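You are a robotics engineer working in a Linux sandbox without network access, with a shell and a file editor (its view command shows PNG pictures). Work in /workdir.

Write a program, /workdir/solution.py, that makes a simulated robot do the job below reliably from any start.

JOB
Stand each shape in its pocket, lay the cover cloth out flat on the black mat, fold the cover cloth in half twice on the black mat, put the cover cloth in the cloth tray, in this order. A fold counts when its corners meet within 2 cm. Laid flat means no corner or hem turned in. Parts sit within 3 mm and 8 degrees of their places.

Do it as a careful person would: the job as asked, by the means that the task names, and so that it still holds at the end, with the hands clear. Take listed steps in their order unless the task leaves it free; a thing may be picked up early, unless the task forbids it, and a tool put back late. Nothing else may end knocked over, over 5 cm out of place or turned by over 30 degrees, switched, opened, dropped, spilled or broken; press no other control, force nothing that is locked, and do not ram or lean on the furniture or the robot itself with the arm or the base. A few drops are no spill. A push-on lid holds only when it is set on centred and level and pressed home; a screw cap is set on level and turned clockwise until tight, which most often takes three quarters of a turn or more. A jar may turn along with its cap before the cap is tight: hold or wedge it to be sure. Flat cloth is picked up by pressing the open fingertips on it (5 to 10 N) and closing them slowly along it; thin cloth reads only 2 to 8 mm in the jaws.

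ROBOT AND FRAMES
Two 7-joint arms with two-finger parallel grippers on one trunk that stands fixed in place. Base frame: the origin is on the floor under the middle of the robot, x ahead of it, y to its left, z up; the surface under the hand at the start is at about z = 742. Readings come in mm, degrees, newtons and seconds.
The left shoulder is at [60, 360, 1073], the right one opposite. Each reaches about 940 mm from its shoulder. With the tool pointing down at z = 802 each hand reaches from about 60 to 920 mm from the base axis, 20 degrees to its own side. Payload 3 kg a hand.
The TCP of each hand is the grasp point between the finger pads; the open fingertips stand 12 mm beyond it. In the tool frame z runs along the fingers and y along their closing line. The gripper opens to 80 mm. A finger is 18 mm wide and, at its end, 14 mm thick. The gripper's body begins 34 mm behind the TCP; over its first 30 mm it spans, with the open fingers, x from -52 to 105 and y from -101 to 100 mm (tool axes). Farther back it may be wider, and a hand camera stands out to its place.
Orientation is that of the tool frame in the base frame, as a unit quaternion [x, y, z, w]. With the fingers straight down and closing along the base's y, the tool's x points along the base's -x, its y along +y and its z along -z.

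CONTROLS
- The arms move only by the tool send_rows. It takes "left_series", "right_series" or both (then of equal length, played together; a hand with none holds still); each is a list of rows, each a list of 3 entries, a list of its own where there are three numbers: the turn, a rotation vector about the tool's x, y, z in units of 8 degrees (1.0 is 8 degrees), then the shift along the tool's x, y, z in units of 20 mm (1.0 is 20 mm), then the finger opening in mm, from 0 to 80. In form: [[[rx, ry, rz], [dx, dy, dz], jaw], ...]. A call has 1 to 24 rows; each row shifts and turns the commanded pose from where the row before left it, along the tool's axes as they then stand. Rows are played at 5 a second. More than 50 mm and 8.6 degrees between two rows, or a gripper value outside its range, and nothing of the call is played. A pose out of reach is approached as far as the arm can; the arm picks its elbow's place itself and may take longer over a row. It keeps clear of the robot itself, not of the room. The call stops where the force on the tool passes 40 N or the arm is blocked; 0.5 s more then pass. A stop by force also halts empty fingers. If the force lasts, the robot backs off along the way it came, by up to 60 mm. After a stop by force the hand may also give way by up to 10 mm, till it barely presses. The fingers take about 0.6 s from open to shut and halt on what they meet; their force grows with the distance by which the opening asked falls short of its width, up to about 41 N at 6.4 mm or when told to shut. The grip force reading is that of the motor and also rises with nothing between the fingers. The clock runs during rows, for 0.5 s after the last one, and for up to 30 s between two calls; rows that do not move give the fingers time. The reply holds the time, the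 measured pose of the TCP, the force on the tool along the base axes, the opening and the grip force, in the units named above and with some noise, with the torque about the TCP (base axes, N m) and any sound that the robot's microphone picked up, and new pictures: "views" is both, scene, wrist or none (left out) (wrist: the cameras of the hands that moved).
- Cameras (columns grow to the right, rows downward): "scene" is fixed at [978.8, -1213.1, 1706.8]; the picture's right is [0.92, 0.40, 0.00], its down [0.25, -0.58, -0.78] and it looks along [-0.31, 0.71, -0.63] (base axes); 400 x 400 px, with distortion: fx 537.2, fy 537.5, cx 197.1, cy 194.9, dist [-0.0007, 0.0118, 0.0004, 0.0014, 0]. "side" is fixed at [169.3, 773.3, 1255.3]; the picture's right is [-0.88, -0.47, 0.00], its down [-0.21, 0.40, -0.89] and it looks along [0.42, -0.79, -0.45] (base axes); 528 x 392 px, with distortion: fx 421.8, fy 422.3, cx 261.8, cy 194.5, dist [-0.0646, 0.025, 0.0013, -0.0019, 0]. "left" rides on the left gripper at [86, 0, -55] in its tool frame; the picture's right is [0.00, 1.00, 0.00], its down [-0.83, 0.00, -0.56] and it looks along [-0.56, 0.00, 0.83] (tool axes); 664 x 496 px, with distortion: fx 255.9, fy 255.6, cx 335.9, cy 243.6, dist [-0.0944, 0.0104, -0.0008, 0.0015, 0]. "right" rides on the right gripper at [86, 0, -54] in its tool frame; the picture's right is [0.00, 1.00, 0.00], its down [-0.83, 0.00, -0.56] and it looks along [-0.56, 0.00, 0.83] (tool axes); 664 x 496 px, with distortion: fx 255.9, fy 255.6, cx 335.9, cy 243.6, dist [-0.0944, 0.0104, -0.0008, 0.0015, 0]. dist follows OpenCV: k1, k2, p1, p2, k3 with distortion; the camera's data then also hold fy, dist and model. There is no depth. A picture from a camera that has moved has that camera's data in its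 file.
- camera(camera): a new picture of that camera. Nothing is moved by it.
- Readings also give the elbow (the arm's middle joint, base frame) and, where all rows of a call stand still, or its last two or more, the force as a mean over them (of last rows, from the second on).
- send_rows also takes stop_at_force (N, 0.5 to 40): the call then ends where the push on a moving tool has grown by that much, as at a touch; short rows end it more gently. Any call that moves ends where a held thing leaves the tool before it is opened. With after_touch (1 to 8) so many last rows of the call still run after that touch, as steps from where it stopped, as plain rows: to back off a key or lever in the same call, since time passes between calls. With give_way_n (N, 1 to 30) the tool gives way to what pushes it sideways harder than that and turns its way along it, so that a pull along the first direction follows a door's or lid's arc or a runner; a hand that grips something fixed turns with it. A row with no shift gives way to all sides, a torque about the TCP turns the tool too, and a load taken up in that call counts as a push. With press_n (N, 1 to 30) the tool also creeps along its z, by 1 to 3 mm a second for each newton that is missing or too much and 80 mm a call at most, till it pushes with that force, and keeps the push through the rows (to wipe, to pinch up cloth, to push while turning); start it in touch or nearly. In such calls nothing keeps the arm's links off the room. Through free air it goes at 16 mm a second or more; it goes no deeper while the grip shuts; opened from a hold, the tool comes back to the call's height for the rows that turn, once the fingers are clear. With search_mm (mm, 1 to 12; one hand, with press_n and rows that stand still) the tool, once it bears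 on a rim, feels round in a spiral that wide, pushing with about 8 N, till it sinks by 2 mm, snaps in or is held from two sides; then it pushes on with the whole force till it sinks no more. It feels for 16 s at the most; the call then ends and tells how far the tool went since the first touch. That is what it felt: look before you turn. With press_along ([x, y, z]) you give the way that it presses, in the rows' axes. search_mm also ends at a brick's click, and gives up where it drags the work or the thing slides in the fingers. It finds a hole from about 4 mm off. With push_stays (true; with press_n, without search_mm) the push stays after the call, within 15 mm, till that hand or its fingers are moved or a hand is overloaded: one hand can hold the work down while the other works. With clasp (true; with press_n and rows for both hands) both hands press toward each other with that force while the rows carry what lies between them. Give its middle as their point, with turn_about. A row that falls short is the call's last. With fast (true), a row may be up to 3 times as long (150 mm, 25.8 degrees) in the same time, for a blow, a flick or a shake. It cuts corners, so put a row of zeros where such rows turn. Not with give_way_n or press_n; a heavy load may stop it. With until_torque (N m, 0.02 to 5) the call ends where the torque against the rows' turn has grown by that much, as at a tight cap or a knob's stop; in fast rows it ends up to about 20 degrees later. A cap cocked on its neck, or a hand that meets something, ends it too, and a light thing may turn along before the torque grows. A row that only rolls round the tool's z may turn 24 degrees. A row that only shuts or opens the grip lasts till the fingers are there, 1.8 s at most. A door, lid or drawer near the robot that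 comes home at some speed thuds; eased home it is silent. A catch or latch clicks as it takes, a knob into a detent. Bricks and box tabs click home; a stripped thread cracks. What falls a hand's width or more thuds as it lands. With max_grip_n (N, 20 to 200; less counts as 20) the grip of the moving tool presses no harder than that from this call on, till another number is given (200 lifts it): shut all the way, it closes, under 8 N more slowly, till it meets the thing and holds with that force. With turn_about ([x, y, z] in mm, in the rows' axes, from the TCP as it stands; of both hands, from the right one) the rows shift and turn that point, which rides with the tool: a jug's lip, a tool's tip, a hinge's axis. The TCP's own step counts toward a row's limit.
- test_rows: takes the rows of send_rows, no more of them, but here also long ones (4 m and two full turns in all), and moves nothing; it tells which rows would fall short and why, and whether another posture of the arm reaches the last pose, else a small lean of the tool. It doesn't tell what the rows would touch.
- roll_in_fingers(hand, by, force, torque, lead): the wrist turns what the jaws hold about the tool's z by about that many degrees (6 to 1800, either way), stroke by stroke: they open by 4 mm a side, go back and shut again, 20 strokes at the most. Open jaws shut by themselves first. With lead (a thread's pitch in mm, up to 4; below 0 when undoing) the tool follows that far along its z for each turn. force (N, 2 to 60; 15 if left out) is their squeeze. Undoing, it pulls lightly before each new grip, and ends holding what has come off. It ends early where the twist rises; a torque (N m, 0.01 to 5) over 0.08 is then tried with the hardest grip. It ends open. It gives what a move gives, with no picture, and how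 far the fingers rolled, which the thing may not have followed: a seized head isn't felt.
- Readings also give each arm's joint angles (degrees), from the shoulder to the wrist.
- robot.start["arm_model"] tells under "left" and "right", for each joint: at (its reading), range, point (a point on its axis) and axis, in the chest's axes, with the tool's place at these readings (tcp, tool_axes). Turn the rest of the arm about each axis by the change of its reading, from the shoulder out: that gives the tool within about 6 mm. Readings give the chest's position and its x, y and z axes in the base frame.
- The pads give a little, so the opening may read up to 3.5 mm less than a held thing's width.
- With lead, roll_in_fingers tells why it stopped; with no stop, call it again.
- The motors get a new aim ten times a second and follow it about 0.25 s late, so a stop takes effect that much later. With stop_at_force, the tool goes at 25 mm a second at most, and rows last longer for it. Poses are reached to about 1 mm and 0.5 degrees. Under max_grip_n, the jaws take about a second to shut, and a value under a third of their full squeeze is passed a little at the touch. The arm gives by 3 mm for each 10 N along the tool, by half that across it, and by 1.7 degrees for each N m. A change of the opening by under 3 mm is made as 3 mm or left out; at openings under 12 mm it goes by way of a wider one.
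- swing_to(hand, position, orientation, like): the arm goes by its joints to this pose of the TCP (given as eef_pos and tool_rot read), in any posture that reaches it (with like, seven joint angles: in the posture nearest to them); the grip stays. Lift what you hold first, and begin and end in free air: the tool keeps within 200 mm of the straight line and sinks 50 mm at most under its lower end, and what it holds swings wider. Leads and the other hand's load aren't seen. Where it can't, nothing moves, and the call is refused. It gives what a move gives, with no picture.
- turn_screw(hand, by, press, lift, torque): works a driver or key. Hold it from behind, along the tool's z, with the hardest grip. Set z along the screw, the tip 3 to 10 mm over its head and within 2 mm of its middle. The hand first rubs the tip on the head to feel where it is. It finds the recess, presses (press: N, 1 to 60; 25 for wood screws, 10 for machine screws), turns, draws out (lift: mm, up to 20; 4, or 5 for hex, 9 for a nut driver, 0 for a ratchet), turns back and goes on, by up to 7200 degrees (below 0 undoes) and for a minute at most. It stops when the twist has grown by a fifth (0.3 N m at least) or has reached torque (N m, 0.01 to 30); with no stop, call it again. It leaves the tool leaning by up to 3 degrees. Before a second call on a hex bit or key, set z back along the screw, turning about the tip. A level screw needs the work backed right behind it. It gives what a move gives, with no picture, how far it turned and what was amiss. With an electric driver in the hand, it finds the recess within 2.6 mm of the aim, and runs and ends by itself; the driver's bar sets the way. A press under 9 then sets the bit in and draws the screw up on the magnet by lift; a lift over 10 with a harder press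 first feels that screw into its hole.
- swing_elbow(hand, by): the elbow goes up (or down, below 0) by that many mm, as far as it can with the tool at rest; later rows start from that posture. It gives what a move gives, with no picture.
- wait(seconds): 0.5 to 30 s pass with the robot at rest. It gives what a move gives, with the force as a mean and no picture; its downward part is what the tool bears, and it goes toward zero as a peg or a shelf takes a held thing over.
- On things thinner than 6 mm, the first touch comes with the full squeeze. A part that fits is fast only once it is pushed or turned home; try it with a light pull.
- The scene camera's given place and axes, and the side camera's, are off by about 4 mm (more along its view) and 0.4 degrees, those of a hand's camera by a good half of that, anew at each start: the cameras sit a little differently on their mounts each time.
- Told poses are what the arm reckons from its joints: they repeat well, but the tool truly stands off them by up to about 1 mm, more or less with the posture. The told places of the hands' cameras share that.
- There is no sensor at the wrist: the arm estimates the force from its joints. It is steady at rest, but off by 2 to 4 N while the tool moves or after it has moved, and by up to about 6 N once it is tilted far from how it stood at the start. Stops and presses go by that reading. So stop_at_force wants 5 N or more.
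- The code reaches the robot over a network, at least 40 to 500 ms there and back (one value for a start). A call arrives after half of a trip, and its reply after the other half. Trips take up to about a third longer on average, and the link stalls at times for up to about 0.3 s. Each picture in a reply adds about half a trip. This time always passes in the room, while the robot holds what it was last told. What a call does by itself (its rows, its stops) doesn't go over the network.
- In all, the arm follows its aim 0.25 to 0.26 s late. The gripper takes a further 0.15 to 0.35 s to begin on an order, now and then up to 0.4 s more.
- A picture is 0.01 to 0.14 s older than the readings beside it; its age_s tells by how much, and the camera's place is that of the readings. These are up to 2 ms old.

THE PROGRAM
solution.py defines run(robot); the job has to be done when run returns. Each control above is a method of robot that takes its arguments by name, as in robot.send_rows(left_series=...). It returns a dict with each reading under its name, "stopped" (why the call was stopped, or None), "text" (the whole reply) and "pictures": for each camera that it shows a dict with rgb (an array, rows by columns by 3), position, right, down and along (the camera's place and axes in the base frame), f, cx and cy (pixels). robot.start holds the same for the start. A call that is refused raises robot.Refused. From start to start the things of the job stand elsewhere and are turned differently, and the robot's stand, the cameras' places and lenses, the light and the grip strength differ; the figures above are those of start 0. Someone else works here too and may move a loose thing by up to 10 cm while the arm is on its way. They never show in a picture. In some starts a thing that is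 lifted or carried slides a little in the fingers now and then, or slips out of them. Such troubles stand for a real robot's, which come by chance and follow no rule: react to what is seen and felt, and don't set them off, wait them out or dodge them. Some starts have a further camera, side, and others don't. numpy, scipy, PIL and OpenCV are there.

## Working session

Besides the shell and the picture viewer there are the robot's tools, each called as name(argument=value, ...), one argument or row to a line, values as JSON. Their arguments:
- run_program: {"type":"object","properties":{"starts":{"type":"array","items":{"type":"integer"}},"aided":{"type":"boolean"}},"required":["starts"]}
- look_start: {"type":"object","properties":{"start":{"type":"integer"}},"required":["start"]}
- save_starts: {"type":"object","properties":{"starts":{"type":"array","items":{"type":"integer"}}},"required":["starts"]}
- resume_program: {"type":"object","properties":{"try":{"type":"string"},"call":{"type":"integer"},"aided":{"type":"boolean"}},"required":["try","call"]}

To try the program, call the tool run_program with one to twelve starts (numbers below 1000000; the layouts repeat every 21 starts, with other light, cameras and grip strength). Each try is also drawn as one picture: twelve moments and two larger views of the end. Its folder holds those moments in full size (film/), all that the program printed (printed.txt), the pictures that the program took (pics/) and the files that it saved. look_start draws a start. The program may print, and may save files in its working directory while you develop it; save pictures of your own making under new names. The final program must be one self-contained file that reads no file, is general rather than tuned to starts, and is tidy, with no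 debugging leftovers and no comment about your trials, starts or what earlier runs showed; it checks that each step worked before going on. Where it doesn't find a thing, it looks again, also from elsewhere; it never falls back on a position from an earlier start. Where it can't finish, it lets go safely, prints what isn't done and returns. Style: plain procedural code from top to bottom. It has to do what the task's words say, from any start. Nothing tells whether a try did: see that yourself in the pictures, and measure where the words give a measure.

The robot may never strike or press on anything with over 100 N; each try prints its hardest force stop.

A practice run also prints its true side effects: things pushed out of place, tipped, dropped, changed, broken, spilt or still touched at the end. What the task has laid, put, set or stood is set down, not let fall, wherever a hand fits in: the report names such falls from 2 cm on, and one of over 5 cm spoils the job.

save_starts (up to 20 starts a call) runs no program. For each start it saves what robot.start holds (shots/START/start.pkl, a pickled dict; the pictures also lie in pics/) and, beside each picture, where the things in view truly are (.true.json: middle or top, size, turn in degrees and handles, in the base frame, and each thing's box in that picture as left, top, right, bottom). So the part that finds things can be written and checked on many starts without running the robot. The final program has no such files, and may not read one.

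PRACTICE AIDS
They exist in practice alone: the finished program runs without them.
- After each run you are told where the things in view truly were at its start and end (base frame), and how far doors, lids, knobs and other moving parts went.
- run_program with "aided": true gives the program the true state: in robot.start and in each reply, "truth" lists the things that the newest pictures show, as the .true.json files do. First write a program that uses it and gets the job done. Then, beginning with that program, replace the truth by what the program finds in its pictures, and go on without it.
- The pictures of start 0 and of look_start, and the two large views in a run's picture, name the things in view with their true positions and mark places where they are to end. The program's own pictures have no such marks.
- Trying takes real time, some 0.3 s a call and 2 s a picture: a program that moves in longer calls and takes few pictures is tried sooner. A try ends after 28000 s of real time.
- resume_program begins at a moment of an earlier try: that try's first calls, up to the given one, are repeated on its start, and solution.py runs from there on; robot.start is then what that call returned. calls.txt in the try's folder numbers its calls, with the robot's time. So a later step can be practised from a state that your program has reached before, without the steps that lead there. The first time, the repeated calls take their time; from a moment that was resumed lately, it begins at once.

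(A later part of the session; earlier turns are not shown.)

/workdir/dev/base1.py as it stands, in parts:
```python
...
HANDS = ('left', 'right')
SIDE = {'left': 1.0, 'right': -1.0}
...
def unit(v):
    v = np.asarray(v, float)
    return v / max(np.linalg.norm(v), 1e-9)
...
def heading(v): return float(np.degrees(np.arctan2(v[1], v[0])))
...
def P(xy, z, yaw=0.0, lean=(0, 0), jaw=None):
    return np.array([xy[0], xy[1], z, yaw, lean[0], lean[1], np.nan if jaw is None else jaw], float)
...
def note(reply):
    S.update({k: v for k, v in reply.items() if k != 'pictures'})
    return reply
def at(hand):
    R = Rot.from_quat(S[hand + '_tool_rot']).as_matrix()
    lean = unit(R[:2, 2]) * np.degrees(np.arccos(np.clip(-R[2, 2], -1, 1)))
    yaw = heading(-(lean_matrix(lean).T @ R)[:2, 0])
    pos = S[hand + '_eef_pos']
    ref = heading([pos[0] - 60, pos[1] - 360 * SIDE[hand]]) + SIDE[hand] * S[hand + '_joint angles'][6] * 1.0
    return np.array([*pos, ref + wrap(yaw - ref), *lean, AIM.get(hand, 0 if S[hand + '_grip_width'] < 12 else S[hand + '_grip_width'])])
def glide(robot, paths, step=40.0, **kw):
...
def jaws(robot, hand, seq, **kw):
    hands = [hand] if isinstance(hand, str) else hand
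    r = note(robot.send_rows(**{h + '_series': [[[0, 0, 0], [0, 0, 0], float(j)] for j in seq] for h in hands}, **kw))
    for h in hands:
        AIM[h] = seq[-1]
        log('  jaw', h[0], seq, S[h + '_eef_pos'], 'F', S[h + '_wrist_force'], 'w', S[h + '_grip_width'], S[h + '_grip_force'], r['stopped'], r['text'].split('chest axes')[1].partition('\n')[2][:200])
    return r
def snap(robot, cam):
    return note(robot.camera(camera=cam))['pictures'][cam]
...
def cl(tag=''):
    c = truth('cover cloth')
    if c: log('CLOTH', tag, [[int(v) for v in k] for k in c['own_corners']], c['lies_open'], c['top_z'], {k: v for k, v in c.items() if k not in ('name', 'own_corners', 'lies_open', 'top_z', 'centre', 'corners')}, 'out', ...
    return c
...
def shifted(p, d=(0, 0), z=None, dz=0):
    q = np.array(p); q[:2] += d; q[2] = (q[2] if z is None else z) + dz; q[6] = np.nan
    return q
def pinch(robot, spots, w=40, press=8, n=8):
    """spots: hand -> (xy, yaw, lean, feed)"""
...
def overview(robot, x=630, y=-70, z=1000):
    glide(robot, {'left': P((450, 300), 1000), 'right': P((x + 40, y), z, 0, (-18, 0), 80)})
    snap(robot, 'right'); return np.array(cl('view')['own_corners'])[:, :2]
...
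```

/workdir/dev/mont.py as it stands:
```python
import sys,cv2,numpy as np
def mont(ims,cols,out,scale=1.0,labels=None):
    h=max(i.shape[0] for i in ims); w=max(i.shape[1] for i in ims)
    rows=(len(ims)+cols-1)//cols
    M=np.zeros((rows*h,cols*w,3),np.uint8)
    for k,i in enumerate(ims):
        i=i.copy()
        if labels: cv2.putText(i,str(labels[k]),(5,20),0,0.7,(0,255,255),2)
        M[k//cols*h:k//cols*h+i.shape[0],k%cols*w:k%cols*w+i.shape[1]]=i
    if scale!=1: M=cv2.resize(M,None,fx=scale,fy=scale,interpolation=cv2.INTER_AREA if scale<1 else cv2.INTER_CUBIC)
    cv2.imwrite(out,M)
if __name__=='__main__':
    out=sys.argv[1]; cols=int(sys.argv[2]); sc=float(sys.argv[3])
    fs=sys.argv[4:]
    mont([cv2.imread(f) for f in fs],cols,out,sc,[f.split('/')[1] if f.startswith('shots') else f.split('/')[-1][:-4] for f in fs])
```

View /workdir/out/m1.png

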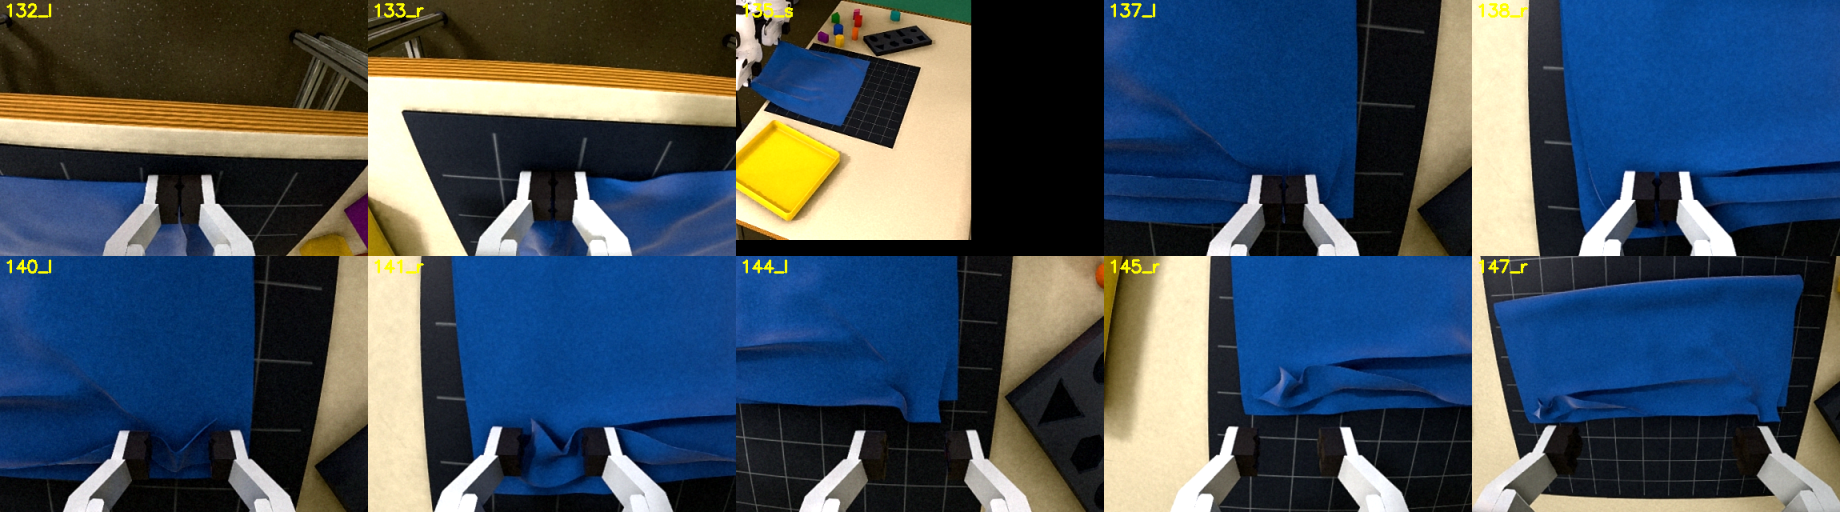

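```bash
cd /workdir && ls . dev runs out | head -100 && cat dev/base1.py && cat dev/e9.py && cat dev/show.sh dev/vis.py
```

```text
.:
dev
out
pics
runs
shots
solution.py
start0

dev:
base0.py
base1.py
crop.py
e1.py
e10.py
e2.py
e3.py
e4.py
e5.py
e6.py
e7.py
e8.py
e9.py
mont.py
show.sh
summ.py
vis.py

out:
m1.png
m2.png
summ.txt

runs:
003_start2
004_start2
004_start4
004_start5
005_start5
006_start5
007_start5
008_start5
009_start5
010_start5
011_start5
012_start5
013_start5
014_start5
015_start5
import time, pickle, json
import numpy as np
import cv2
from scipy.spatial.transform import Rotation as Rot
T0 = time.time()
LOG = open('log.txt', 'w')
def log(*a):
    print('%6.1f' % S.get('t', 0), *a, file=LOG, flush=True)
S = {}
HANDS = ('left', 'right')
SIDE = {'left': 1.0, 'right': -1.0}
AIM = {}
DOWN = np.diag([-1.0, 1.0, -1.0])
def unit(v):
    v = np.asarray(v, float)
    return v / max(np.linalg.norm(v), 1e-9)
def wrap(a): return (a + 180.0) % 360.0 - 180.0
def heading(v): return float(np.degrees(np.arctan2(v[1], v[0])))
def toward(a): return np.array([np.cos(np.radians(a)), np.sin(np.radians(a))])
def P(xy, z, yaw=0.0, lean=(0, 0), jaw=None):
    return np.array([xy[0], xy[1], z, yaw, lean[0], lean[1], np.nan if jaw is None else jaw], float)
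def lean_matrix(l): return Rot.from_rotvec([l[1], -l[0], 0], degrees=True).as_matrix()
def axes(p): return lean_matrix(p[4:6]) @ Rot.from_euler('z', p[3], degrees=True).as_matrix() @ DOWN
def note(reply):
    S.update({k: v for k, v in reply.items() if k != 'pictures'})
    return reply
def at(hand):
    R = Rot.from_quat(S[hand + '_tool_rot']).as_matrix()
    lean = unit(R[:2, 2]) * np.degrees(np.arccos(np.clip(-R[2, 2], -1, 1)))
    yaw = heading(-(lean_matrix(lean).T @ R)[:2, 0])
    pos = S[hand + '_eef_pos']
    ref = heading([pos[0] - 60, pos[1] - 360 * SIDE[hand]]) + SIDE[hand] * S[hand + '_joint angles'][6] * 1.0
    return np.array([*pos, ref + wrap(yaw - ref), *lean, AIM.get(hand, 0 if S[hand + '_grip_width'] < 12 else S[hand + '_grip_width'])])
def glide(robot, paths, step=40.0, **kw):
    paths = {h: [at(h)] + [np.array(p) for p in (w if isinstance(w, list) else [w])] for h, w in paths.items()}
    for w in paths.values():
        for a, b in zip(w, w[1:]):
            if np.isnan(b[6]): b[6] = a[6]
    series = {h: [] for h in paths}
    for k in range(1, len(next(iter(paths.values())))):
        n = 1
        for w in paths.values():
            d = w[k] - w[k - 1]
            n = max(n, np.linalg.norm(d[:3]) / step, (abs(d[3]) ** 2 + 1.3 * np.linalg.norm(d[4:6]) ** 2) ** .5 / 7.5)
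        n = int(np.ceil(n))
        for h, w in paths.items():
            pts = np.linspace(w[k - 1], w[k], n + 1)
            for a, b in zip(pts, pts[1:]):
                R = axes(a)
                series[h].append([(Rot.from_matrix(R.T @ axes(b)).as_rotvec(degrees=True) / 8).tolist(), (R.T @ (b[:3] - a[:3]) / 20).tolist(), float(np.clip(w[k][6], 0, 80))])
    n = len(next(iter(series.values())))
    for a in range(0, n, 24):
        r = note(robot.send_rows(**{h + '_series': s[a:a + 24] for h, s in series.items()}, **kw))
        if r['stopped']:
            log('   stopped:', r['stopped'][:110]); break
    for h, w in paths.items():
        AIM[h] = w[-1][6]
        log('  mv', h[0], np.round(w[-1]).astype(int).tolist(), 'err', np.round(at(h) - w[-1], 1)[:4].tolist(), 'F', S[h + '_wrist_force'], 'w', S[h + '_grip_width'], S[h + '_grip_force'], 'wall', round(time.time() - T0))
    return r
def jaws(robot, hand, seq, **kw):
    hands = [hand] if isinstance(hand, str) else hand
    r = note(robot.send_rows(**{h + '_series': [[[0, 0, 0], [0, 0, 0], float(j)] for j in seq] for h in hands}, **kw))
    for h in hands:
        AIM[h] = seq[-1]
        log('  jaw', h[0], seq, S[h + '_eef_pos'], 'F', S[h + '_wrist_force'], 'w', S[h + '_grip_width'], S[h + '_grip_force'], r['stopped'], r['text'].split('chest axes')[1].partition('\n')[2][:200])
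    return r
def snap(robot, cam):
    return note(robot.camera(camera=cam))['pictures'][cam]
def truth(name):
    for t in S.get('truth', []):
        if t['name'] == name: return t
def cl(tag=''):
    c = truth('cover cloth')
    if c: log('CLOTH', tag, [[int(v) for v in k] for k in c['own_corners']], c['lies_open'], c['top_z'], {k: v for k, v in c.items() if k not in ('name', 'own_corners', 'lies_open', 'top_z', 'centre', 'corners')}, 'out', [[int(v) for v in k] for k in c['corners']])
    return c
def yaw_for(hand, yaw, p):
    mid = heading([p[0] - 60, p[1] - 360 * SIDE[hand]]) - 45 * SIDE[hand]
    return mid + np.clip(wrap(yaw - mid), -150, 150)
def shifted(p, d=(0, 0), z=None, dz=0):
    q = np.array(p); q[:2] += d; q[2] = (q[2] if z is None else z) + dz; q[6] = np.nan
    return q
def pinch(robot, spots, w=40, press=8, n=8):
    """spots: hand -> (xy, yaw, lean, feed)"""
    glide(robot, {h: [P(g, 820, yaw, lean, w), P(g, 759, yaw, lean, w)] for h, (g, yaw, lean, feed) in spots.items()})
    jaws(robot, list(spots), [w] * 6, press_n=press)
    paths = {}
    for h in spots:
        paths[h] = [shifted(at(h), np.array(spots[h][3]) * k / n) for k in range(1, n + 1)]
        for k, p in enumerate(paths[h]): p[6] = w * (1 - (k + 1) / n)
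    glide(robot, paths)
    jaws(robot, list(spots), [0])
    return all(S[h + '_grip_width'] > 0.8 for h in spots)
def corner(hand, k, a, inset=24, lean=(0, 0)):
    g = np.array(k[:2]) + inset * toward(a)
    return {hand: (g, yaw_for(hand, a, g), lean, 20 * toward(a))}
def overview(robot, x=630, y=-70, z=1000):
    glide(robot, {'left': P((450, 300), 1000), 'right': P((x + 40, y), z, 0, (-18, 0), 80)})
    snap(robot, 'right'); return np.array(cl('view')['own_corners'])[:, :2]
def fold(robot, spots, ends, prof=((0.2, 60), (0.45, 110), (0.6, 80), (0.85, 12), (1, 0)), zend=763, w=40, wopen=30, out=(0, 0), pull=None):
    pinch(robot, spots, w=w)
    for h in spots: snap(robot, h)
    cl('pinched')
    if pull:
        glide(robot, {h: shifted(at(h), pull, z=790) for h in spots}, step=25)
        snap(robot, 'scene')
    ends = ends(np.array(cl('pulled')['own_corners'])[:, :2])
    paths = {}
    for h in spots:
        A = shifted(at(h), z=zend); B = P(ends[h][0], zend, ends[h][1], ends[h][2])
        paths[h] = [shifted(A + (B - A) * f, dz=z) for f, z in prof]
    glide(robot, paths, step=20)
    for h in spots: snap(robot, h)
    cl('over')
    jaws(robot, list(spots), [wopen])
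    for h in spots: snap(robot, h)
    cl('open')
    glide(robot, {h: [shifted(at(h), out, dz=3), shifted(at(h), out, z=830)] for h in spots}, step=15)
    for h in spots: snap(robot, h)
def run(robot):
    note(robot.start)
    K = np.array(cl('start')['own_corners'])[:, :2]
    glide(robot, {'left': P(K[0], 900), 'right': P(K[1], 900)})
    fold(robot, {'left': (K[0] + [1, -25], 4, (0, 0), (0, -20)), 'right': (K[1] + [-5, 25], 4, (0, 0), (0, 20))},
         lambda K: {'left': (K[3] + [-5, -40], 4, (-25, 0)), 'right': (K[2] + [-5, 40], 4, (-25, 0))}, pull=(-130, 0), out=(25, 0))
    overview(robot, 580, -70, 920)
#!/bin/bash
# usage: show.sh regex cols scale npics
cd /workdir; d=$(ls -d runs/* | tail -1); echo $d $(date +%T); grep -E "$1" $d/log.txt | sed 's/{} out.*//; s/ None //; s/ wall.*//'; python3 dev/mont.py out/m1.png $2 $3 $(ls $d/pics/*.png | grep -v 000_ | tail -$4)
import json,cv2,numpy as np
def load(f):
    d=json.load(open(f[:-4]+'.json'))
    d={k:(np.array(v) if isinstance(v,list) else v) for k,v in d.items()}
    d['rgb']=cv2.imread(f)[:,:,::-1].copy(); return d
def project(pic,pts):
    v=np.asarray(pts,float)-pic['position']
    z=np.maximum(v@pic['along'],1e-6); x=v@pic['right']/z; y=v@pic['down']/z
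    k1,k2,p1,p2,k3=pic['dist']; r=np.minimum(x*x+y*y,25); g=1+k1*r+k2*r*r+k3*r**3
    return np.stack([pic['cx']+pic['f']*(x*g+2*p1*x*y+p2*(r+2*x*x)),pic['cy']+pic['fy']*(y*g+p1*(r+2*y*y)+2*p2*x*y)],-1)
def ortho(pic,c,half,z,res=1.0):
    a=np.arange(-half,half,res); X,Y=np.meshgrid(c[0]+a,c[1]+a,indexing='ij')
    uv=project(pic,np.stack([X,Y,X*0+z],-1)).astype(np.float32)
    return cv2.remap(pic['rgb'],uv[...,0],uv[...,1],cv2.INTER_CUBIC)
```

```bash
cd /workdir && cat out/summ.txt | head -120; cat shots/0/pics/000_scene.true.json | head -150
```

```text
== start 0 ['scene', 'right', 'left', 'side'] [547.3, 204.3, 1063.9] [584.6, -224.0, 1065.7] [0.3, 0.1, 1073.0] [1.0, -0.0004, 0.0] 255.9
   shape board [741.0, 105.0, 751.0] [248.0, 124.0, 20.0] -60.0 1
   square prism [500.0, 380.0, 762.0] [28.0, 28.0, 45.0] 132.0 0
   thick cylinder [572.0, 217.0, 758.0] [40.0, 40.0, 36.0] 169.0 0
   hexagonal prism [534.0, 96.0, 761.0] [38.0, 33.0, 42.0] 65.0 0
   triangular prism [684.0, 389.0, 760.0] [38.0, 33.0, 40.0] 170.0 0
   thin cylinder [472.0, 102.0, 765.0] [24.0, 24.0, 50.0] -111.0 0
   flat slab [515.0, 281.0, 758.0] [18.0, 44.0, 36.0] -95.0 0
   diamond prism [464.0, -1.0, 762.0] [28.0, 46.0, 40.0] -75.0 0
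   oval prism [473.0, 220.0, 759.0] [27.0, 44.0, 38.0] 159.0 0
   cover cloth [594.0, -132.0, 762.0] [[491.0, -52.0, 745.0], [531.0, -189.0, 743.0], [580.0, -170.0, 776.0], [683.0, -46.0, 750.0]] 0.29 814.0
   black mat [630.0, -170.0, 742.0] [436.0, 436.0] -90.0 None
   cloth tray [631.0, -571.0, 744.0] [244.0, 244.0] -85.0 None
== start 1 ['scene', 'right', 'left', 'side'] [663.4, 215.8, 1075.0] [647.6, -253.2, 987.8] [-0.2, -0.0, 1073.2] [1.0, -0.0004, 0.0] 255.9
   shape board [876.0, 182.0, 750.0] [248.0, 124.0, 20.0] -151.0 0
   square prism [659.0, 365.0, 762.0] [28.0, 28.0, 45.0] 83.0 0
   thick cylinder [511.0, 91.0, 758.0] [40.0, 40.0, 36.0] -86.0 0
   hexagonal prism [580.0, 108.0, 761.0] [38.0, 33.0, 42.0] -123.0 0
   triangular prism [564.0, 367.0, 760.0] [38.0, 33.0, 40.0] -61.0 0
   thin cylinder [609.0, 238.0, 765.0] [24.0, 24.0, 50.0] -160.0 0
   flat slab [659.0, 160.0, 758.0] [18.0, 44.0, 36.0] -115.0 0
   diamond prism [519.0, 246.0, 760.0] [28.0, 46.0, 40.0] -91.0 0
   oval prism [666.0, 245.0, 759.0] [27.0, 44.0, 38.0] 172.0 0
   cover cloth [682.0, -222.0, 762.0] [[623.0, -106.0, 745.0], [589.0, -262.0, 743.0], [719.0, -285.0, 788.0], [757.0, -219.0, 743.0]] 0.29 807.0
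   black mat [680.0, -170.0, 742.0] [436.0, 436.0] -90.0 None
   cloth tray [641.0, -596.0, 757.0] [250.0, 250.0, 35.0] -108.0 0
== start 2 ['scene', 'right', 'left', 'side'] [564.2, 307.3, 1016.5] [576.8, -230.1, 993.2] [-0.0, 0.0, 1073.0] [1.0, 0.0, 0.0] 255.9
   shape board [736.0, 241.0, 750.0] [248.0, 124.0, 20.0] 104.0 0
   square prism [538.0, 293.0, 762.0] [28.0, 28.0, 45.0] 84.0 0
   thick cylinder [577.0, 105.0, 758.0] [40.0, 40.0, 36.0] 131.0 0
   hexagonal prism [581.0, 240.0, 761.0] [38.0, 33.0, 42.0] -102.0 0
   triangular prism [580.0, 401.0, 760.0] [38.0, 33.0, 40.0] 83.0 0
   thin cylinder [590.0, 313.0, 765.0] [24.0, 24.0, 50.0] -20.0 0
   flat slab [589.0, 178.0, 758.0] [18.0, 44.0, 36.0] -120.0 0
   diamond prism [480.0, 333.0, 760.0] [28.0, 46.0, 40.0] 120.0 0
   oval prism [517.0, 395.0, 759.0] [27.0, 44.0, 38.0] 76.0 0
   cover cloth [670.0, -238.0, 763.0] [[564.0, -150.0, 746.0], [592.0, -306.0, 743.0], [686.0, -263.0, 796.0], [719.0, -133.0, 745.0]] 0.29 807.0
   black mat [680.0, -170.0, 742.0] [436.0, 436.0] -90.0 None
   cloth tray [675.0, -579.0, 757.0] [250.0, 250.0, 35.0] -98.0 0
== start 3 ['scene', 'right', 'left', 'side'] [522.6, 264.9, 1058.2] [572.9, -177.8, 1074.3] [-0.0, -0.1, 1072.9] [1.0, 0.0, 0.0] 255.9
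   shape board [800.0, 294.0, 750.0] [248.0, 124.0, 20.0] -6.0 0
   square prism [454.0, 169.0, 762.0] [28.0, 28.0, 45.0] 92.0 0
   thick cylinder [556.0, 293.0, 758.0] [40.0, 40.0, 36.0] -72.0 0
   hexagonal prism [573.0, 365.0, 761.0] [38.0, 33.0, 42.0] -162.0 0
   triangular prism [355.0, 214.0, 760.0] [38.0, 33.0, 40.0] 18.0 0
   thin cylinder [444.0, 274.0, 765.0] [24.0, 24.0, 50.0] 112.0 0
   flat slab [420.0, 372.0, 758.0] [18.0, 44.0, 36.0] -19.0 0
   diamond prism [483.0, 380.0, 760.0] [28.0, 46.0, 40.0] -74.0 0
   oval prism [499.0, 452.0, 759.0] [27.0, 44.0, 38.0] 85.0 0
   cover cloth [560.0, -111.0, 763.0] [[511.0, 2.0, 743.0], [482.0, -145.0, 758.0], [596.0, -145.0, 792.0], [633.0, -44.0, 743.0]] 0.23 804.0
   black mat [580.0, -70.0, 742.0] [436.0, 436.0] -90.0 None
   cloth tray [510.0, -473.0, 757.0] [250.0, 250.0, 35.0] -79.0 0
== start 4 ['scene', 'right', 'left', 'side'] [541.6, 325.7, 1016.0] [574.6, -145.2, 990.5] [-0.1, -0.2, 1073.0] [1.0, -0.0004, 0.0] 255.9
   shape board [776.0, 224.0, 751.0] [248.0, 124.0, 20.0] -78.0 1
   square prism [557.0, 443.0, 762.0] [28.0, 28.0, 45.0] 117.0 0
   thick cylinder [495.0, 468.0, 758.0] [40.0, 40.0, 36.0] 71.0 0
   hexagonal prism [462.0, 387.0, 761.0] [38.0, 33.0, 42.0] 28.0 0
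   triangular prism [579.0, 207.0, 760.0] [38.0, 33.0, 40.0] 153.0 0
   thin cylinder [520.0, 244.0, 765.0] [24.0, 24.0, 50.0] 76.0 0
   flat slab [574.0, 278.0, 758.0] [18.0, 44.0, 36.0] 119.0 0
   diamond prism [653.0, 262.0, 760.0] [28.0, 46.0, 40.0] 177.0 0
   oval prism [528.0, 356.0, 759.0] [27.0, 44.0, 38.0] -115.0 0
   cover cloth [628.0, -87.0, 763.0] [[503.0, -56.0, 743.0], [588.0, -166.0, 743.0], [630.0, -120.0, 788.0], [655.0, 22.0, 743.0]] 0.25 813.0
   black mat [630.0, -70.0, 742.0] [436.0, 436.0] -90.0 None
   cloth tray [579.0, -492.0, 757.0] [250.0, 250.0, 35.0] -82.0 0
== start 5 ['scene', 'right', 'left', 'side'] [484.9, 244.2, 1081.5] [519.2, -189.2, 1000.0] [0.0, 0.0, 1073.2] [1.0, -0.0004, 0.0] 255.9
   shape board [726.0, 286.0, 750.0] [248.0, 124.0, 20.0] -138.0 0
   square prism [538.0, 350.0, 762.0] [28.0, 28.0, 45.0] 6.0 0
   thick cylinder [480.0, 256.0, 758.0] [40.0, 40.0, 36.0] -84.0 0
   hexagonal prism [514.0, 175.0, 761.0] [38.0, 33.0, 42.0] 121.0 0
   triangular prism [444.0, 339.0, 760.0] [38.0, 33.0, 40.0] -114.0 0
   thin cylinder [558.0, 244.0, 765.0] [24.0, 24.0, 50.0] 81.0 0
   flat slab [442.0, 179.0, 758.0] [18.0, 44.0, 36.0] -108.0 0
   diamond prism [512.0, 408.0, 760.0] [28.0, 46.0, 40.0] -23.0 0
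   oval prism [674.0, 461.0, 759.0] [27.0, 44.0, 38.0] -97.0 0
   cover cloth [652.0, -38.0, 763.0] [[544.0, 43.0, 750.0], [596.0, -104.0, 743.0], [652.0, -55.0, 793.0], [719.0, 68.0, 743.0]] 0.28 809.0
   black mat [630.0, -70.0, 742.0] [436.0, 436.0] -90.0 None
   cloth tray [572.0, -492.0, 757.0] [250.0, 250.0, 35.0] -102.0 0
== start 6 ['scene', 'right', 'left', 'side'] [585.0, 236.2, 1033.4] [586.5, -325.0, 1056.3] [0.1, -0.1, 1073.1] [1.0, -0.0004, 0.0] 255.9
   shape board [847.0, 209.0, 750.0] [248.0, 124.0, 20.0] -93.0 0
   square prism [613.0, 306.0, 762.0] [28.0, 28.0, 45.0] 176.0 0
   thick cylinder [735.0, 199.0, 758.0] [40.0, 40.0, 36.0] -94.0 0
   hexagonal prism [609.0, 79.0, 761.0] [38.0, 33.0, 42.0] 25.0 0
   triangular prism [693.0, 298.0, 760.0] [38.0, 33.0, 40.0] -45.0 0
   thin cylinder [689.0, 94.0, 765.0] [24.0, 24.0, 50.0] 101.0 0
   flat slab [635.0, 138.0, 758.0] [18.0, 44.0, 36.0] 57.0 0
   diamond prism [662.0, 195.0, 760.0] [28.0, 46.0, 40.0] -112.0 0
   oval prism [708.0, 391.0, 759.0] [27.0, 44.0, 38.0] -6.0 0
   cover cloth [770.0, -223.0, 764.0] [[659.0, -143.0, 749.0], [703.0, -300.0, 743.0], [764.0, -249.0, 793.0], [856.0, -133.0, 745.0]] 0.27 809.0
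   black mat [730.0, -170.0, 742.0] [436.0, 436.0] -90.0 None
   cloth tray [661.0, -587.0, 757.0] [250.0, 250.0, 35.0] -92.0 0
== start 7 ['scene', 'right', 'left', 'side'] [593.2, 233.3, 1063.0] [575.5, -252.4, 1069.2] [0.1, 0.0, 1072.9] [1.0, -0.0004, 0.0] 255.9
   shape board [762.0, 213.0, 750.0] [248.0, 124.0, 20.0] -96.0 0
   square prism [544.0, 75.0, 762.0] [28.0, 28.0, 45.0] 171.0 0
   thick cylinder [451.0, 98.0, 758.0] [40.0, 40.0, 36.0] -11.0 0
   hexagonal prism [626.0, 114.0, 761.0] [38.0, 33.0, 42.0] 137.0 0
   triangular prism [465.0, 255.0, 760.0] [38.0, 33.0, 40.0] 2.0 0
   thin cylinder [461.0, 42.0, 765.0] [24.0, 24.0, 50.0] 98.0 0
   flat slab [485.0, 149.0, 758.0] [18.0, 44.0, 36.0] 81.0 0
   diamond prism [544.0, 165.0, 760.0] [28.0, 46.0, 40.0] 170.0 0
   oval prism [641.0, 210.0, 759.0] [27.0, 44.0, 38.0] 11.0 0
   cover cloth [591.0, -222.0, 763.0] [[461.0, -207.0, 743.0], [570.0, -308.0, 743.0], [590.0, -229.0, 788.0], [593.0, -80.0, 743.0]] 0.3 810.0
   black mat [630.0, -220.0, 742.0] [436.0, 436.0] -90.0 None
   cloth tray [677.0, -607.0, 744.0] [244.0, 244.0] -100.0 None
== start 8 ['scene', 'right', 'left', 'side'] [512.8, 330.5, 987.7] [601.0, -262.6, 1008.8] [0.0, -0.1, 1073.1] [1.0, -0.0004, 0.0] 255.9
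   shape board [824.0, 298.0, 750.0] [248.0, 124.0, 20.0] 67.0 0
   square prism [544.0, 244.0, 762.0] [28.0, 28.0, 45.0] 107.0 0
   thick cylinder [461.0, 216.0, 758.0] [40.0, 40.0, 36.0] -148.0 0
   hexagonal prism [640.0, 214.0, 761.0] [38.0, 33.0, 42.0] -103.0 0
   triangular prism [573.0, 420.0, 760.0] [38.0, 33.0, 40.0] -45.0 0
   thin cylinder [559.0, 331.0, 765.0] [24.0, 24.0, 50.0] -17.0 0
   flat slab [654.0, 131.0, 758.0] [18.0, 44.0, 36.0] 39.0 0
   diamond prism [498.0, 327.0, 760.0] [28.0, 46.0, 40.0] 123.0 0
   oval prism [427.0, 444.0, 759.0] [27.0, 44.0, 38.0] -33.0 0
   cover cloth [614.0, -155.0, 762.0] [[509.0, -75.0, 744.0], [550.0, -220.0, 743.0], [609.0, -170.0, 782.0], [681.0, -75.0, 744.0]] 0.27 810.0
   black mat [630.0, -120.0, 742.0] [436.0, 436.0] -90.0 None
   cloth tray [665.0, -544.0, 757.0] [250.0, 250.0, 35.0] -110.0 0
== start 9 ['scene', 'right', 'left', 'side'] [593.0, 292.9, 1074.8] [647.9, -248.1, 1027.6] [-0.2, -0.2, 1073.0] [1.0, -0.0004, 0.0] 255.9
   shape board [791.0, 302.0, 750.0] [248.0, 124.0, 20.0] 121.0 0
   square prism [570.0, 311.0, 762.0] [28.0, 28.0, 45.0] 44.0 0
{"time_s": 0.0, "things": [{"name": "shape board", "centre": [741.0, 105.0, 751.0], "size": [248.0, 124.0, 20.0], "yaw": -60.0, "tilt": 1, "foot_top_z": [740.0, 763.0], "box": [270, 143, 333, 199]}, {"name": "square prism", "centre": [500.0, 380.0, 762.0], "size": [28.0, 28.0, 45.0], "yaw": 132.0, "tilt": 0, "foot_top_z": [740.0, 785.0], "box": [248, 100, 259, 116]}, {"name": "thick cylinder", "centre": [572.0, 217.0, 758.0], "size": [40.0, 40.0, 36.0], "yaw": 169.0, "tilt": 0, "foot_top_z": [740.0, 776.0], "box": [251, 128, 265, 144]}, {"name": "hexagonal prism", "centre": [534.0, 96.0, 761.0], "size": [38.0, 33.0, 42.0], "yaw": 65.0, "tilt": 0, "foot_top_z":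 [740.0, 782.0], "box": [227, 144, 240, 162]}, {"name": "triangular prism", "centre": [684.0, 389.0, 760.0], "size": [38.0, 33.0, 40.0], "yaw": 170.0, "tilt": 0, "foot_top_z": [740.0, 780.0], "box": [302, 109, 313, 125]}, {"name": "thin cylinder", "centre": [472.0, 102.0, 765.0], "size": [24.0, 24.0, 50.0], "yaw": -111.0, "tilt": 0, "foot_top_z": [740.0, 790.0], "box": [212, 137, 220, 155]}, {"name": "flat slab", "centre": [515.0, 281.0, 758.0], "size": [18.0, 44.0, 36.0], "yaw": -95.0, "tilt": 0, "foot_top_z": [740.0, 776.0], "box": [240, 116, 255, 131]}, {"name": "diamond prism", "centre": [464.0, -1.0, 762.0], "size": [28.0, 46.0, 40.0], "yaw": -75.0, "tilt": 0, "foot_top_z": [742.0, 782.0], "box": [193, 156, 208, 172]}, {"name": "oval prism", "centre": [473.0, 220.0, 759.0], "size": [27.0, 44.0, 38.0], "yaw": 159.0, "tilt": 0, "foot_top_z": [740.0, 778.0], "box": [224, 122, 235, 137]}, {"name": "cover cloth", "centre": [594.0, -132.0, 762.0], "corners": [[716.0, -205.0, 758.0], [683.0, -46.0, 750.0], [491.0, -52.0, 745.0], [482.0, -156.0, 745.0]], "top_z": 814.0, "own_corners": [[491.0, -52.0, 745.0], [531.0, -189.0, 743.0], [580.0, -170.0, 776.0], [683.0, -46.0, 750.0]], "lies_open": 0.29, "box": [183, 173, 278, 232]}, {"name": "black mat", "top": [630.0, -170.0, 742.0], "size": [436.0, 436.0], "yaw": -90.0}, {"name": "cloth tray", "top": [631.0, -571.0, 744.0], "size": [244.0, 244.0], "yaw": -85.0}]}
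```

View /workdir/runs/003_start2/pics/004_left.png

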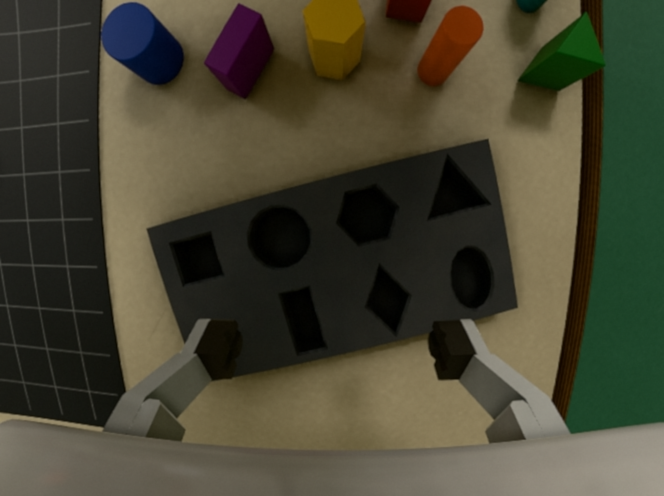

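```bash
cd /workdir && cat dev/mont.py dev/crop.py; ls runs/003_start2/pics; python3 dev/mont.py out/m1.png 3 0.8 shots/{0,1,3,6,14,19}/pics/000_left.png; cat runs/003_start2/pics/004_left.json
```

```text
import sys,cv2,numpy as np
def mont(ims,cols,out,scale=1.0,labels=None):
    h=max(i.shape[0] for i in ims); w=max(i.shape[1] for i in ims)
    rows=(len(ims)+cols-1)//cols
    M=np.zeros((rows*h,cols*w,3),np.uint8)
    for k,i in enumerate(ims):
        i=i.copy()
        if labels: cv2.putText(i,str(labels[k]),(5,20),0,0.7,(0,255,255),2)
        M[k//cols*h:k//cols*h+i.shape[0],k%cols*w:k%cols*w+i.shape[1]]=i
    if scale!=1: M=cv2.resize(M,None,fx=scale,fy=scale,interpolation=cv2.INTER_AREA if scale<1 else cv2.INTER_CUBIC)
    cv2.imwrite(out,M)
if __name__=='__main__':
    out=sys.argv[1]; cols=int(sys.argv[2]); sc=float(sys.argv[3])
    fs=sys.argv[4:]
    mont([cv2.imread(f) for f in fs],cols,out,sc,[f.split('/')[1] if f.startswith('shots') else f.split('/')[-1][:-4] for f in fs])
import sys,cv2,numpy as np,glob
from mont import mont
d=sorted(glob.glob('/workdir/runs/*'))[-1]
n,cols,x0,y0,x1,y1=map(int,sys.argv[1:7]); sc=float(sys.argv[7])
fs=sorted(glob.glob(d+'/pics/*.png'))[-n:]
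mont([np.clip(cv2.imread(f)[y0:y1,x0:x1]*1.7,0,255).astype(np.uint8) for f in fs],cols,'/workdir/out/m1.png',sc,[f.split('/')[-1][:5] for f in fs])
000_left.json
000_left.png
000_right.json
000_right.png
000_scene.json
000_scene.png
000_side.json
000_side.png
002_left.json
002_left.png
004_left.json
004_left.png
007_left.json
007_left.png
009_right.json
009_right.png
012_right.json
012_right.png
017_right.json
017_right.png
019_right.json
019_right.png
021_right.json
021_right.png
022_scene.json
022_scene.png
023_side.json
023_side.png
024_left.json
024_left.png
{"position": [701.6, 241.1, 932.5], "right": [-0.0001, 1.0, 0.0], "down": [0.9939, 0.0002, 0.1097], "along": [0.1097, 0.0001, -0.9939], "f": 255.9, "cx": 335.9, "cy": 243.6, "fy": 255.6, "dist": [-0.0944, 0.0104, -0.0008, 0.0015, 0], "model": "radial", "age_s": 0.121}
```

View /workdir/out/m1.png

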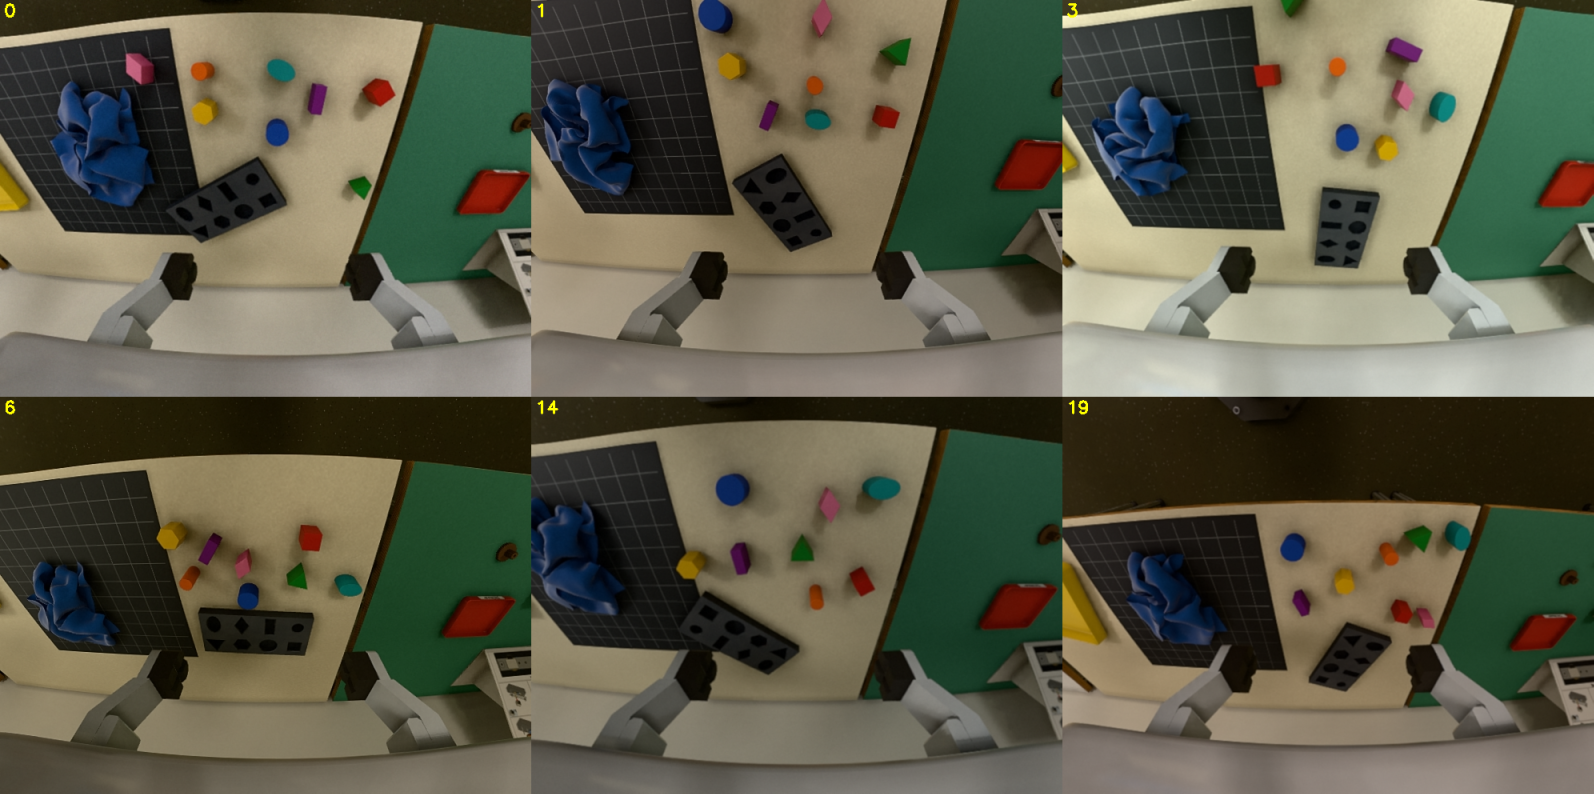

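```bash
cd /workdir && cat > dev/e11.py <<'E'
def run(robot):
    note(robot.start)
    K = np.array(cl('start')['own_corners'])[:, :2].astype(float)
    K[1] = K[0] + K[2] - K[3]
    a = (K[0] + K[3]) / 2; b = (K[1] + K[2]) / 2; u = unit(b - a); h = heading(u)
    glide(robot, {'left': P(a, 900, h), 'right': P(b, 900, h + 180)})
    pinch(robot, {'left': (a + 10 * u, h, (0, 0), (0, 0)), 'right': (b - 10 * u, h + 180, (0, 0), (0, 0))})
    for k in HANDS: snap(robot, k)
    gap = np.linalg.norm(b - a) - 22
    def both(x, z, lean=0): return {k: P((x, -70 + SIDE[k] * gap / 2), z, -90 * SIDE[k], (lean, 0)) for k in HANDS}
    def go(ws, **kw): glide(robot, {k: [both(*w)[k] for w in ws] for k in HANDS}, **kw)
    go([(630, 850)], step=20)
    snap(robot, 'scene'); snap(robot, 'side')
    go([(690, 950)], step=20)
    robot.wait(seconds=1)
    snap(robot, 'scene'); snap(robot, 'side'); cl('hang')
    go([(670, 925), (590, 885)], step=25)
    snap(robot, 'side'); cl('mid')
    go([(450, 764)], step=25)
    snap(robot, 'side'); cl('down')
    jaws(robot, HANDS, [40])
    glide(robot, {k: shifted(at(k), z=850) for k in HANDS})
    snap(robot, 'side')
    overview(robot, 560, -70, 920)
E
cat dev/base1.py dev/e11.py > solution.py; ls shots/5/pics
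```

```text
000_left.json
000_left.png
000_left.true.json
000_right.json
000_right.png
000_right.true.json
000_scene.json
000_scene.png
000_scene.true.json
000_side.json
000_side.png
000_side.true.json
```

resume_program(
  try="010_start5",
  call=94,
  aided=true,
)

```text
start 5: the program ran to its end; ended at 191 s after 23 calls; force stops 0; side effects: none; picture: runs/016_start5/film.png
truly, at the start (base frame, mm): shape board middle [726.0, 286.0, 750.0], turned -138.0 degrees; square prism middle [538.0, 350.0, 762.0], turned 6.0 degrees; thick cylinder middle [480.0, 256.0, 758.0], turned -84.0 degrees; hexagonal prism middle [514.0, 175.0, 761.0], turned 121.0 degrees; triangular prism middle [444.0, 339.0, 760.0], turned -114.0 degrees; thin cylinder middle [558.0, 244.0, 765.0], turned 81.0 degrees; flat slab middle [442.0, 179.0, 758.0], turned -108.0 degrees; diamond prism middle [512.0, 408.0, 760.0], turned -23.0 degrees; oval prism middle [674.0, 461.0, 759.0], turned -97.0 degrees; cover cloth middle [652.0, -38.0, 763.0], its own corners [[544.0, 43.0, 750.0], [596.0, -104.0, 743.0], [652.0, -55.0, 793.0], [719.0, 68.0, 743.0]], 28% lying open; black mat top [630.0, -70.0, 742.0], turned -90.0 degrees; cloth tray top [572.0, -492.0, 744.0], turned -102.0 degrees; cloth tray middle [572.0, -492.0, 757.0], turned -102.0 degrees
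truly, at the end (base frame, mm): shape board middle [726.0, 286.0, 750.0], turned -138.0 degrees; square prism middle [538.0, 350.0, 762.0], turned 6.0 degrees; thick cylinder middle [480.0, 256.0, 758.0], turned -84.0 degrees; hexagonal prism middle [514.0, 175.0, 761.0], turned 121.0 degrees; triangular prism middle [444.0, 339.0, 760.0], turned -114.0 degrees; thin cylinder middle [558.0, 244.0, 765.0], turned 81.0 degrees; flat slab middle [442.0, 179.0, 758.0], turned -108.0 degrees; diamond prism middle [512.0, 408.0, 760.0], turned -23.0 degrees; oval prism middle [674.0, 461.0, 759.0], turned -97.0 degrees; cover cloth middle [531.0, -70.0, 744.0], its own corners [[617.0, 121.0, 744.0], [584.0, -223.0, 743.0], [618.0, -256.0, 743.0], [623.0, 118.0, 745.0]], 50% lying open; black mat top [630.0, -70.0, 742.0], turned -90.0 degrees; cloth tray top [572.0, -492.0, 744.0], turned -102.0 degrees
```

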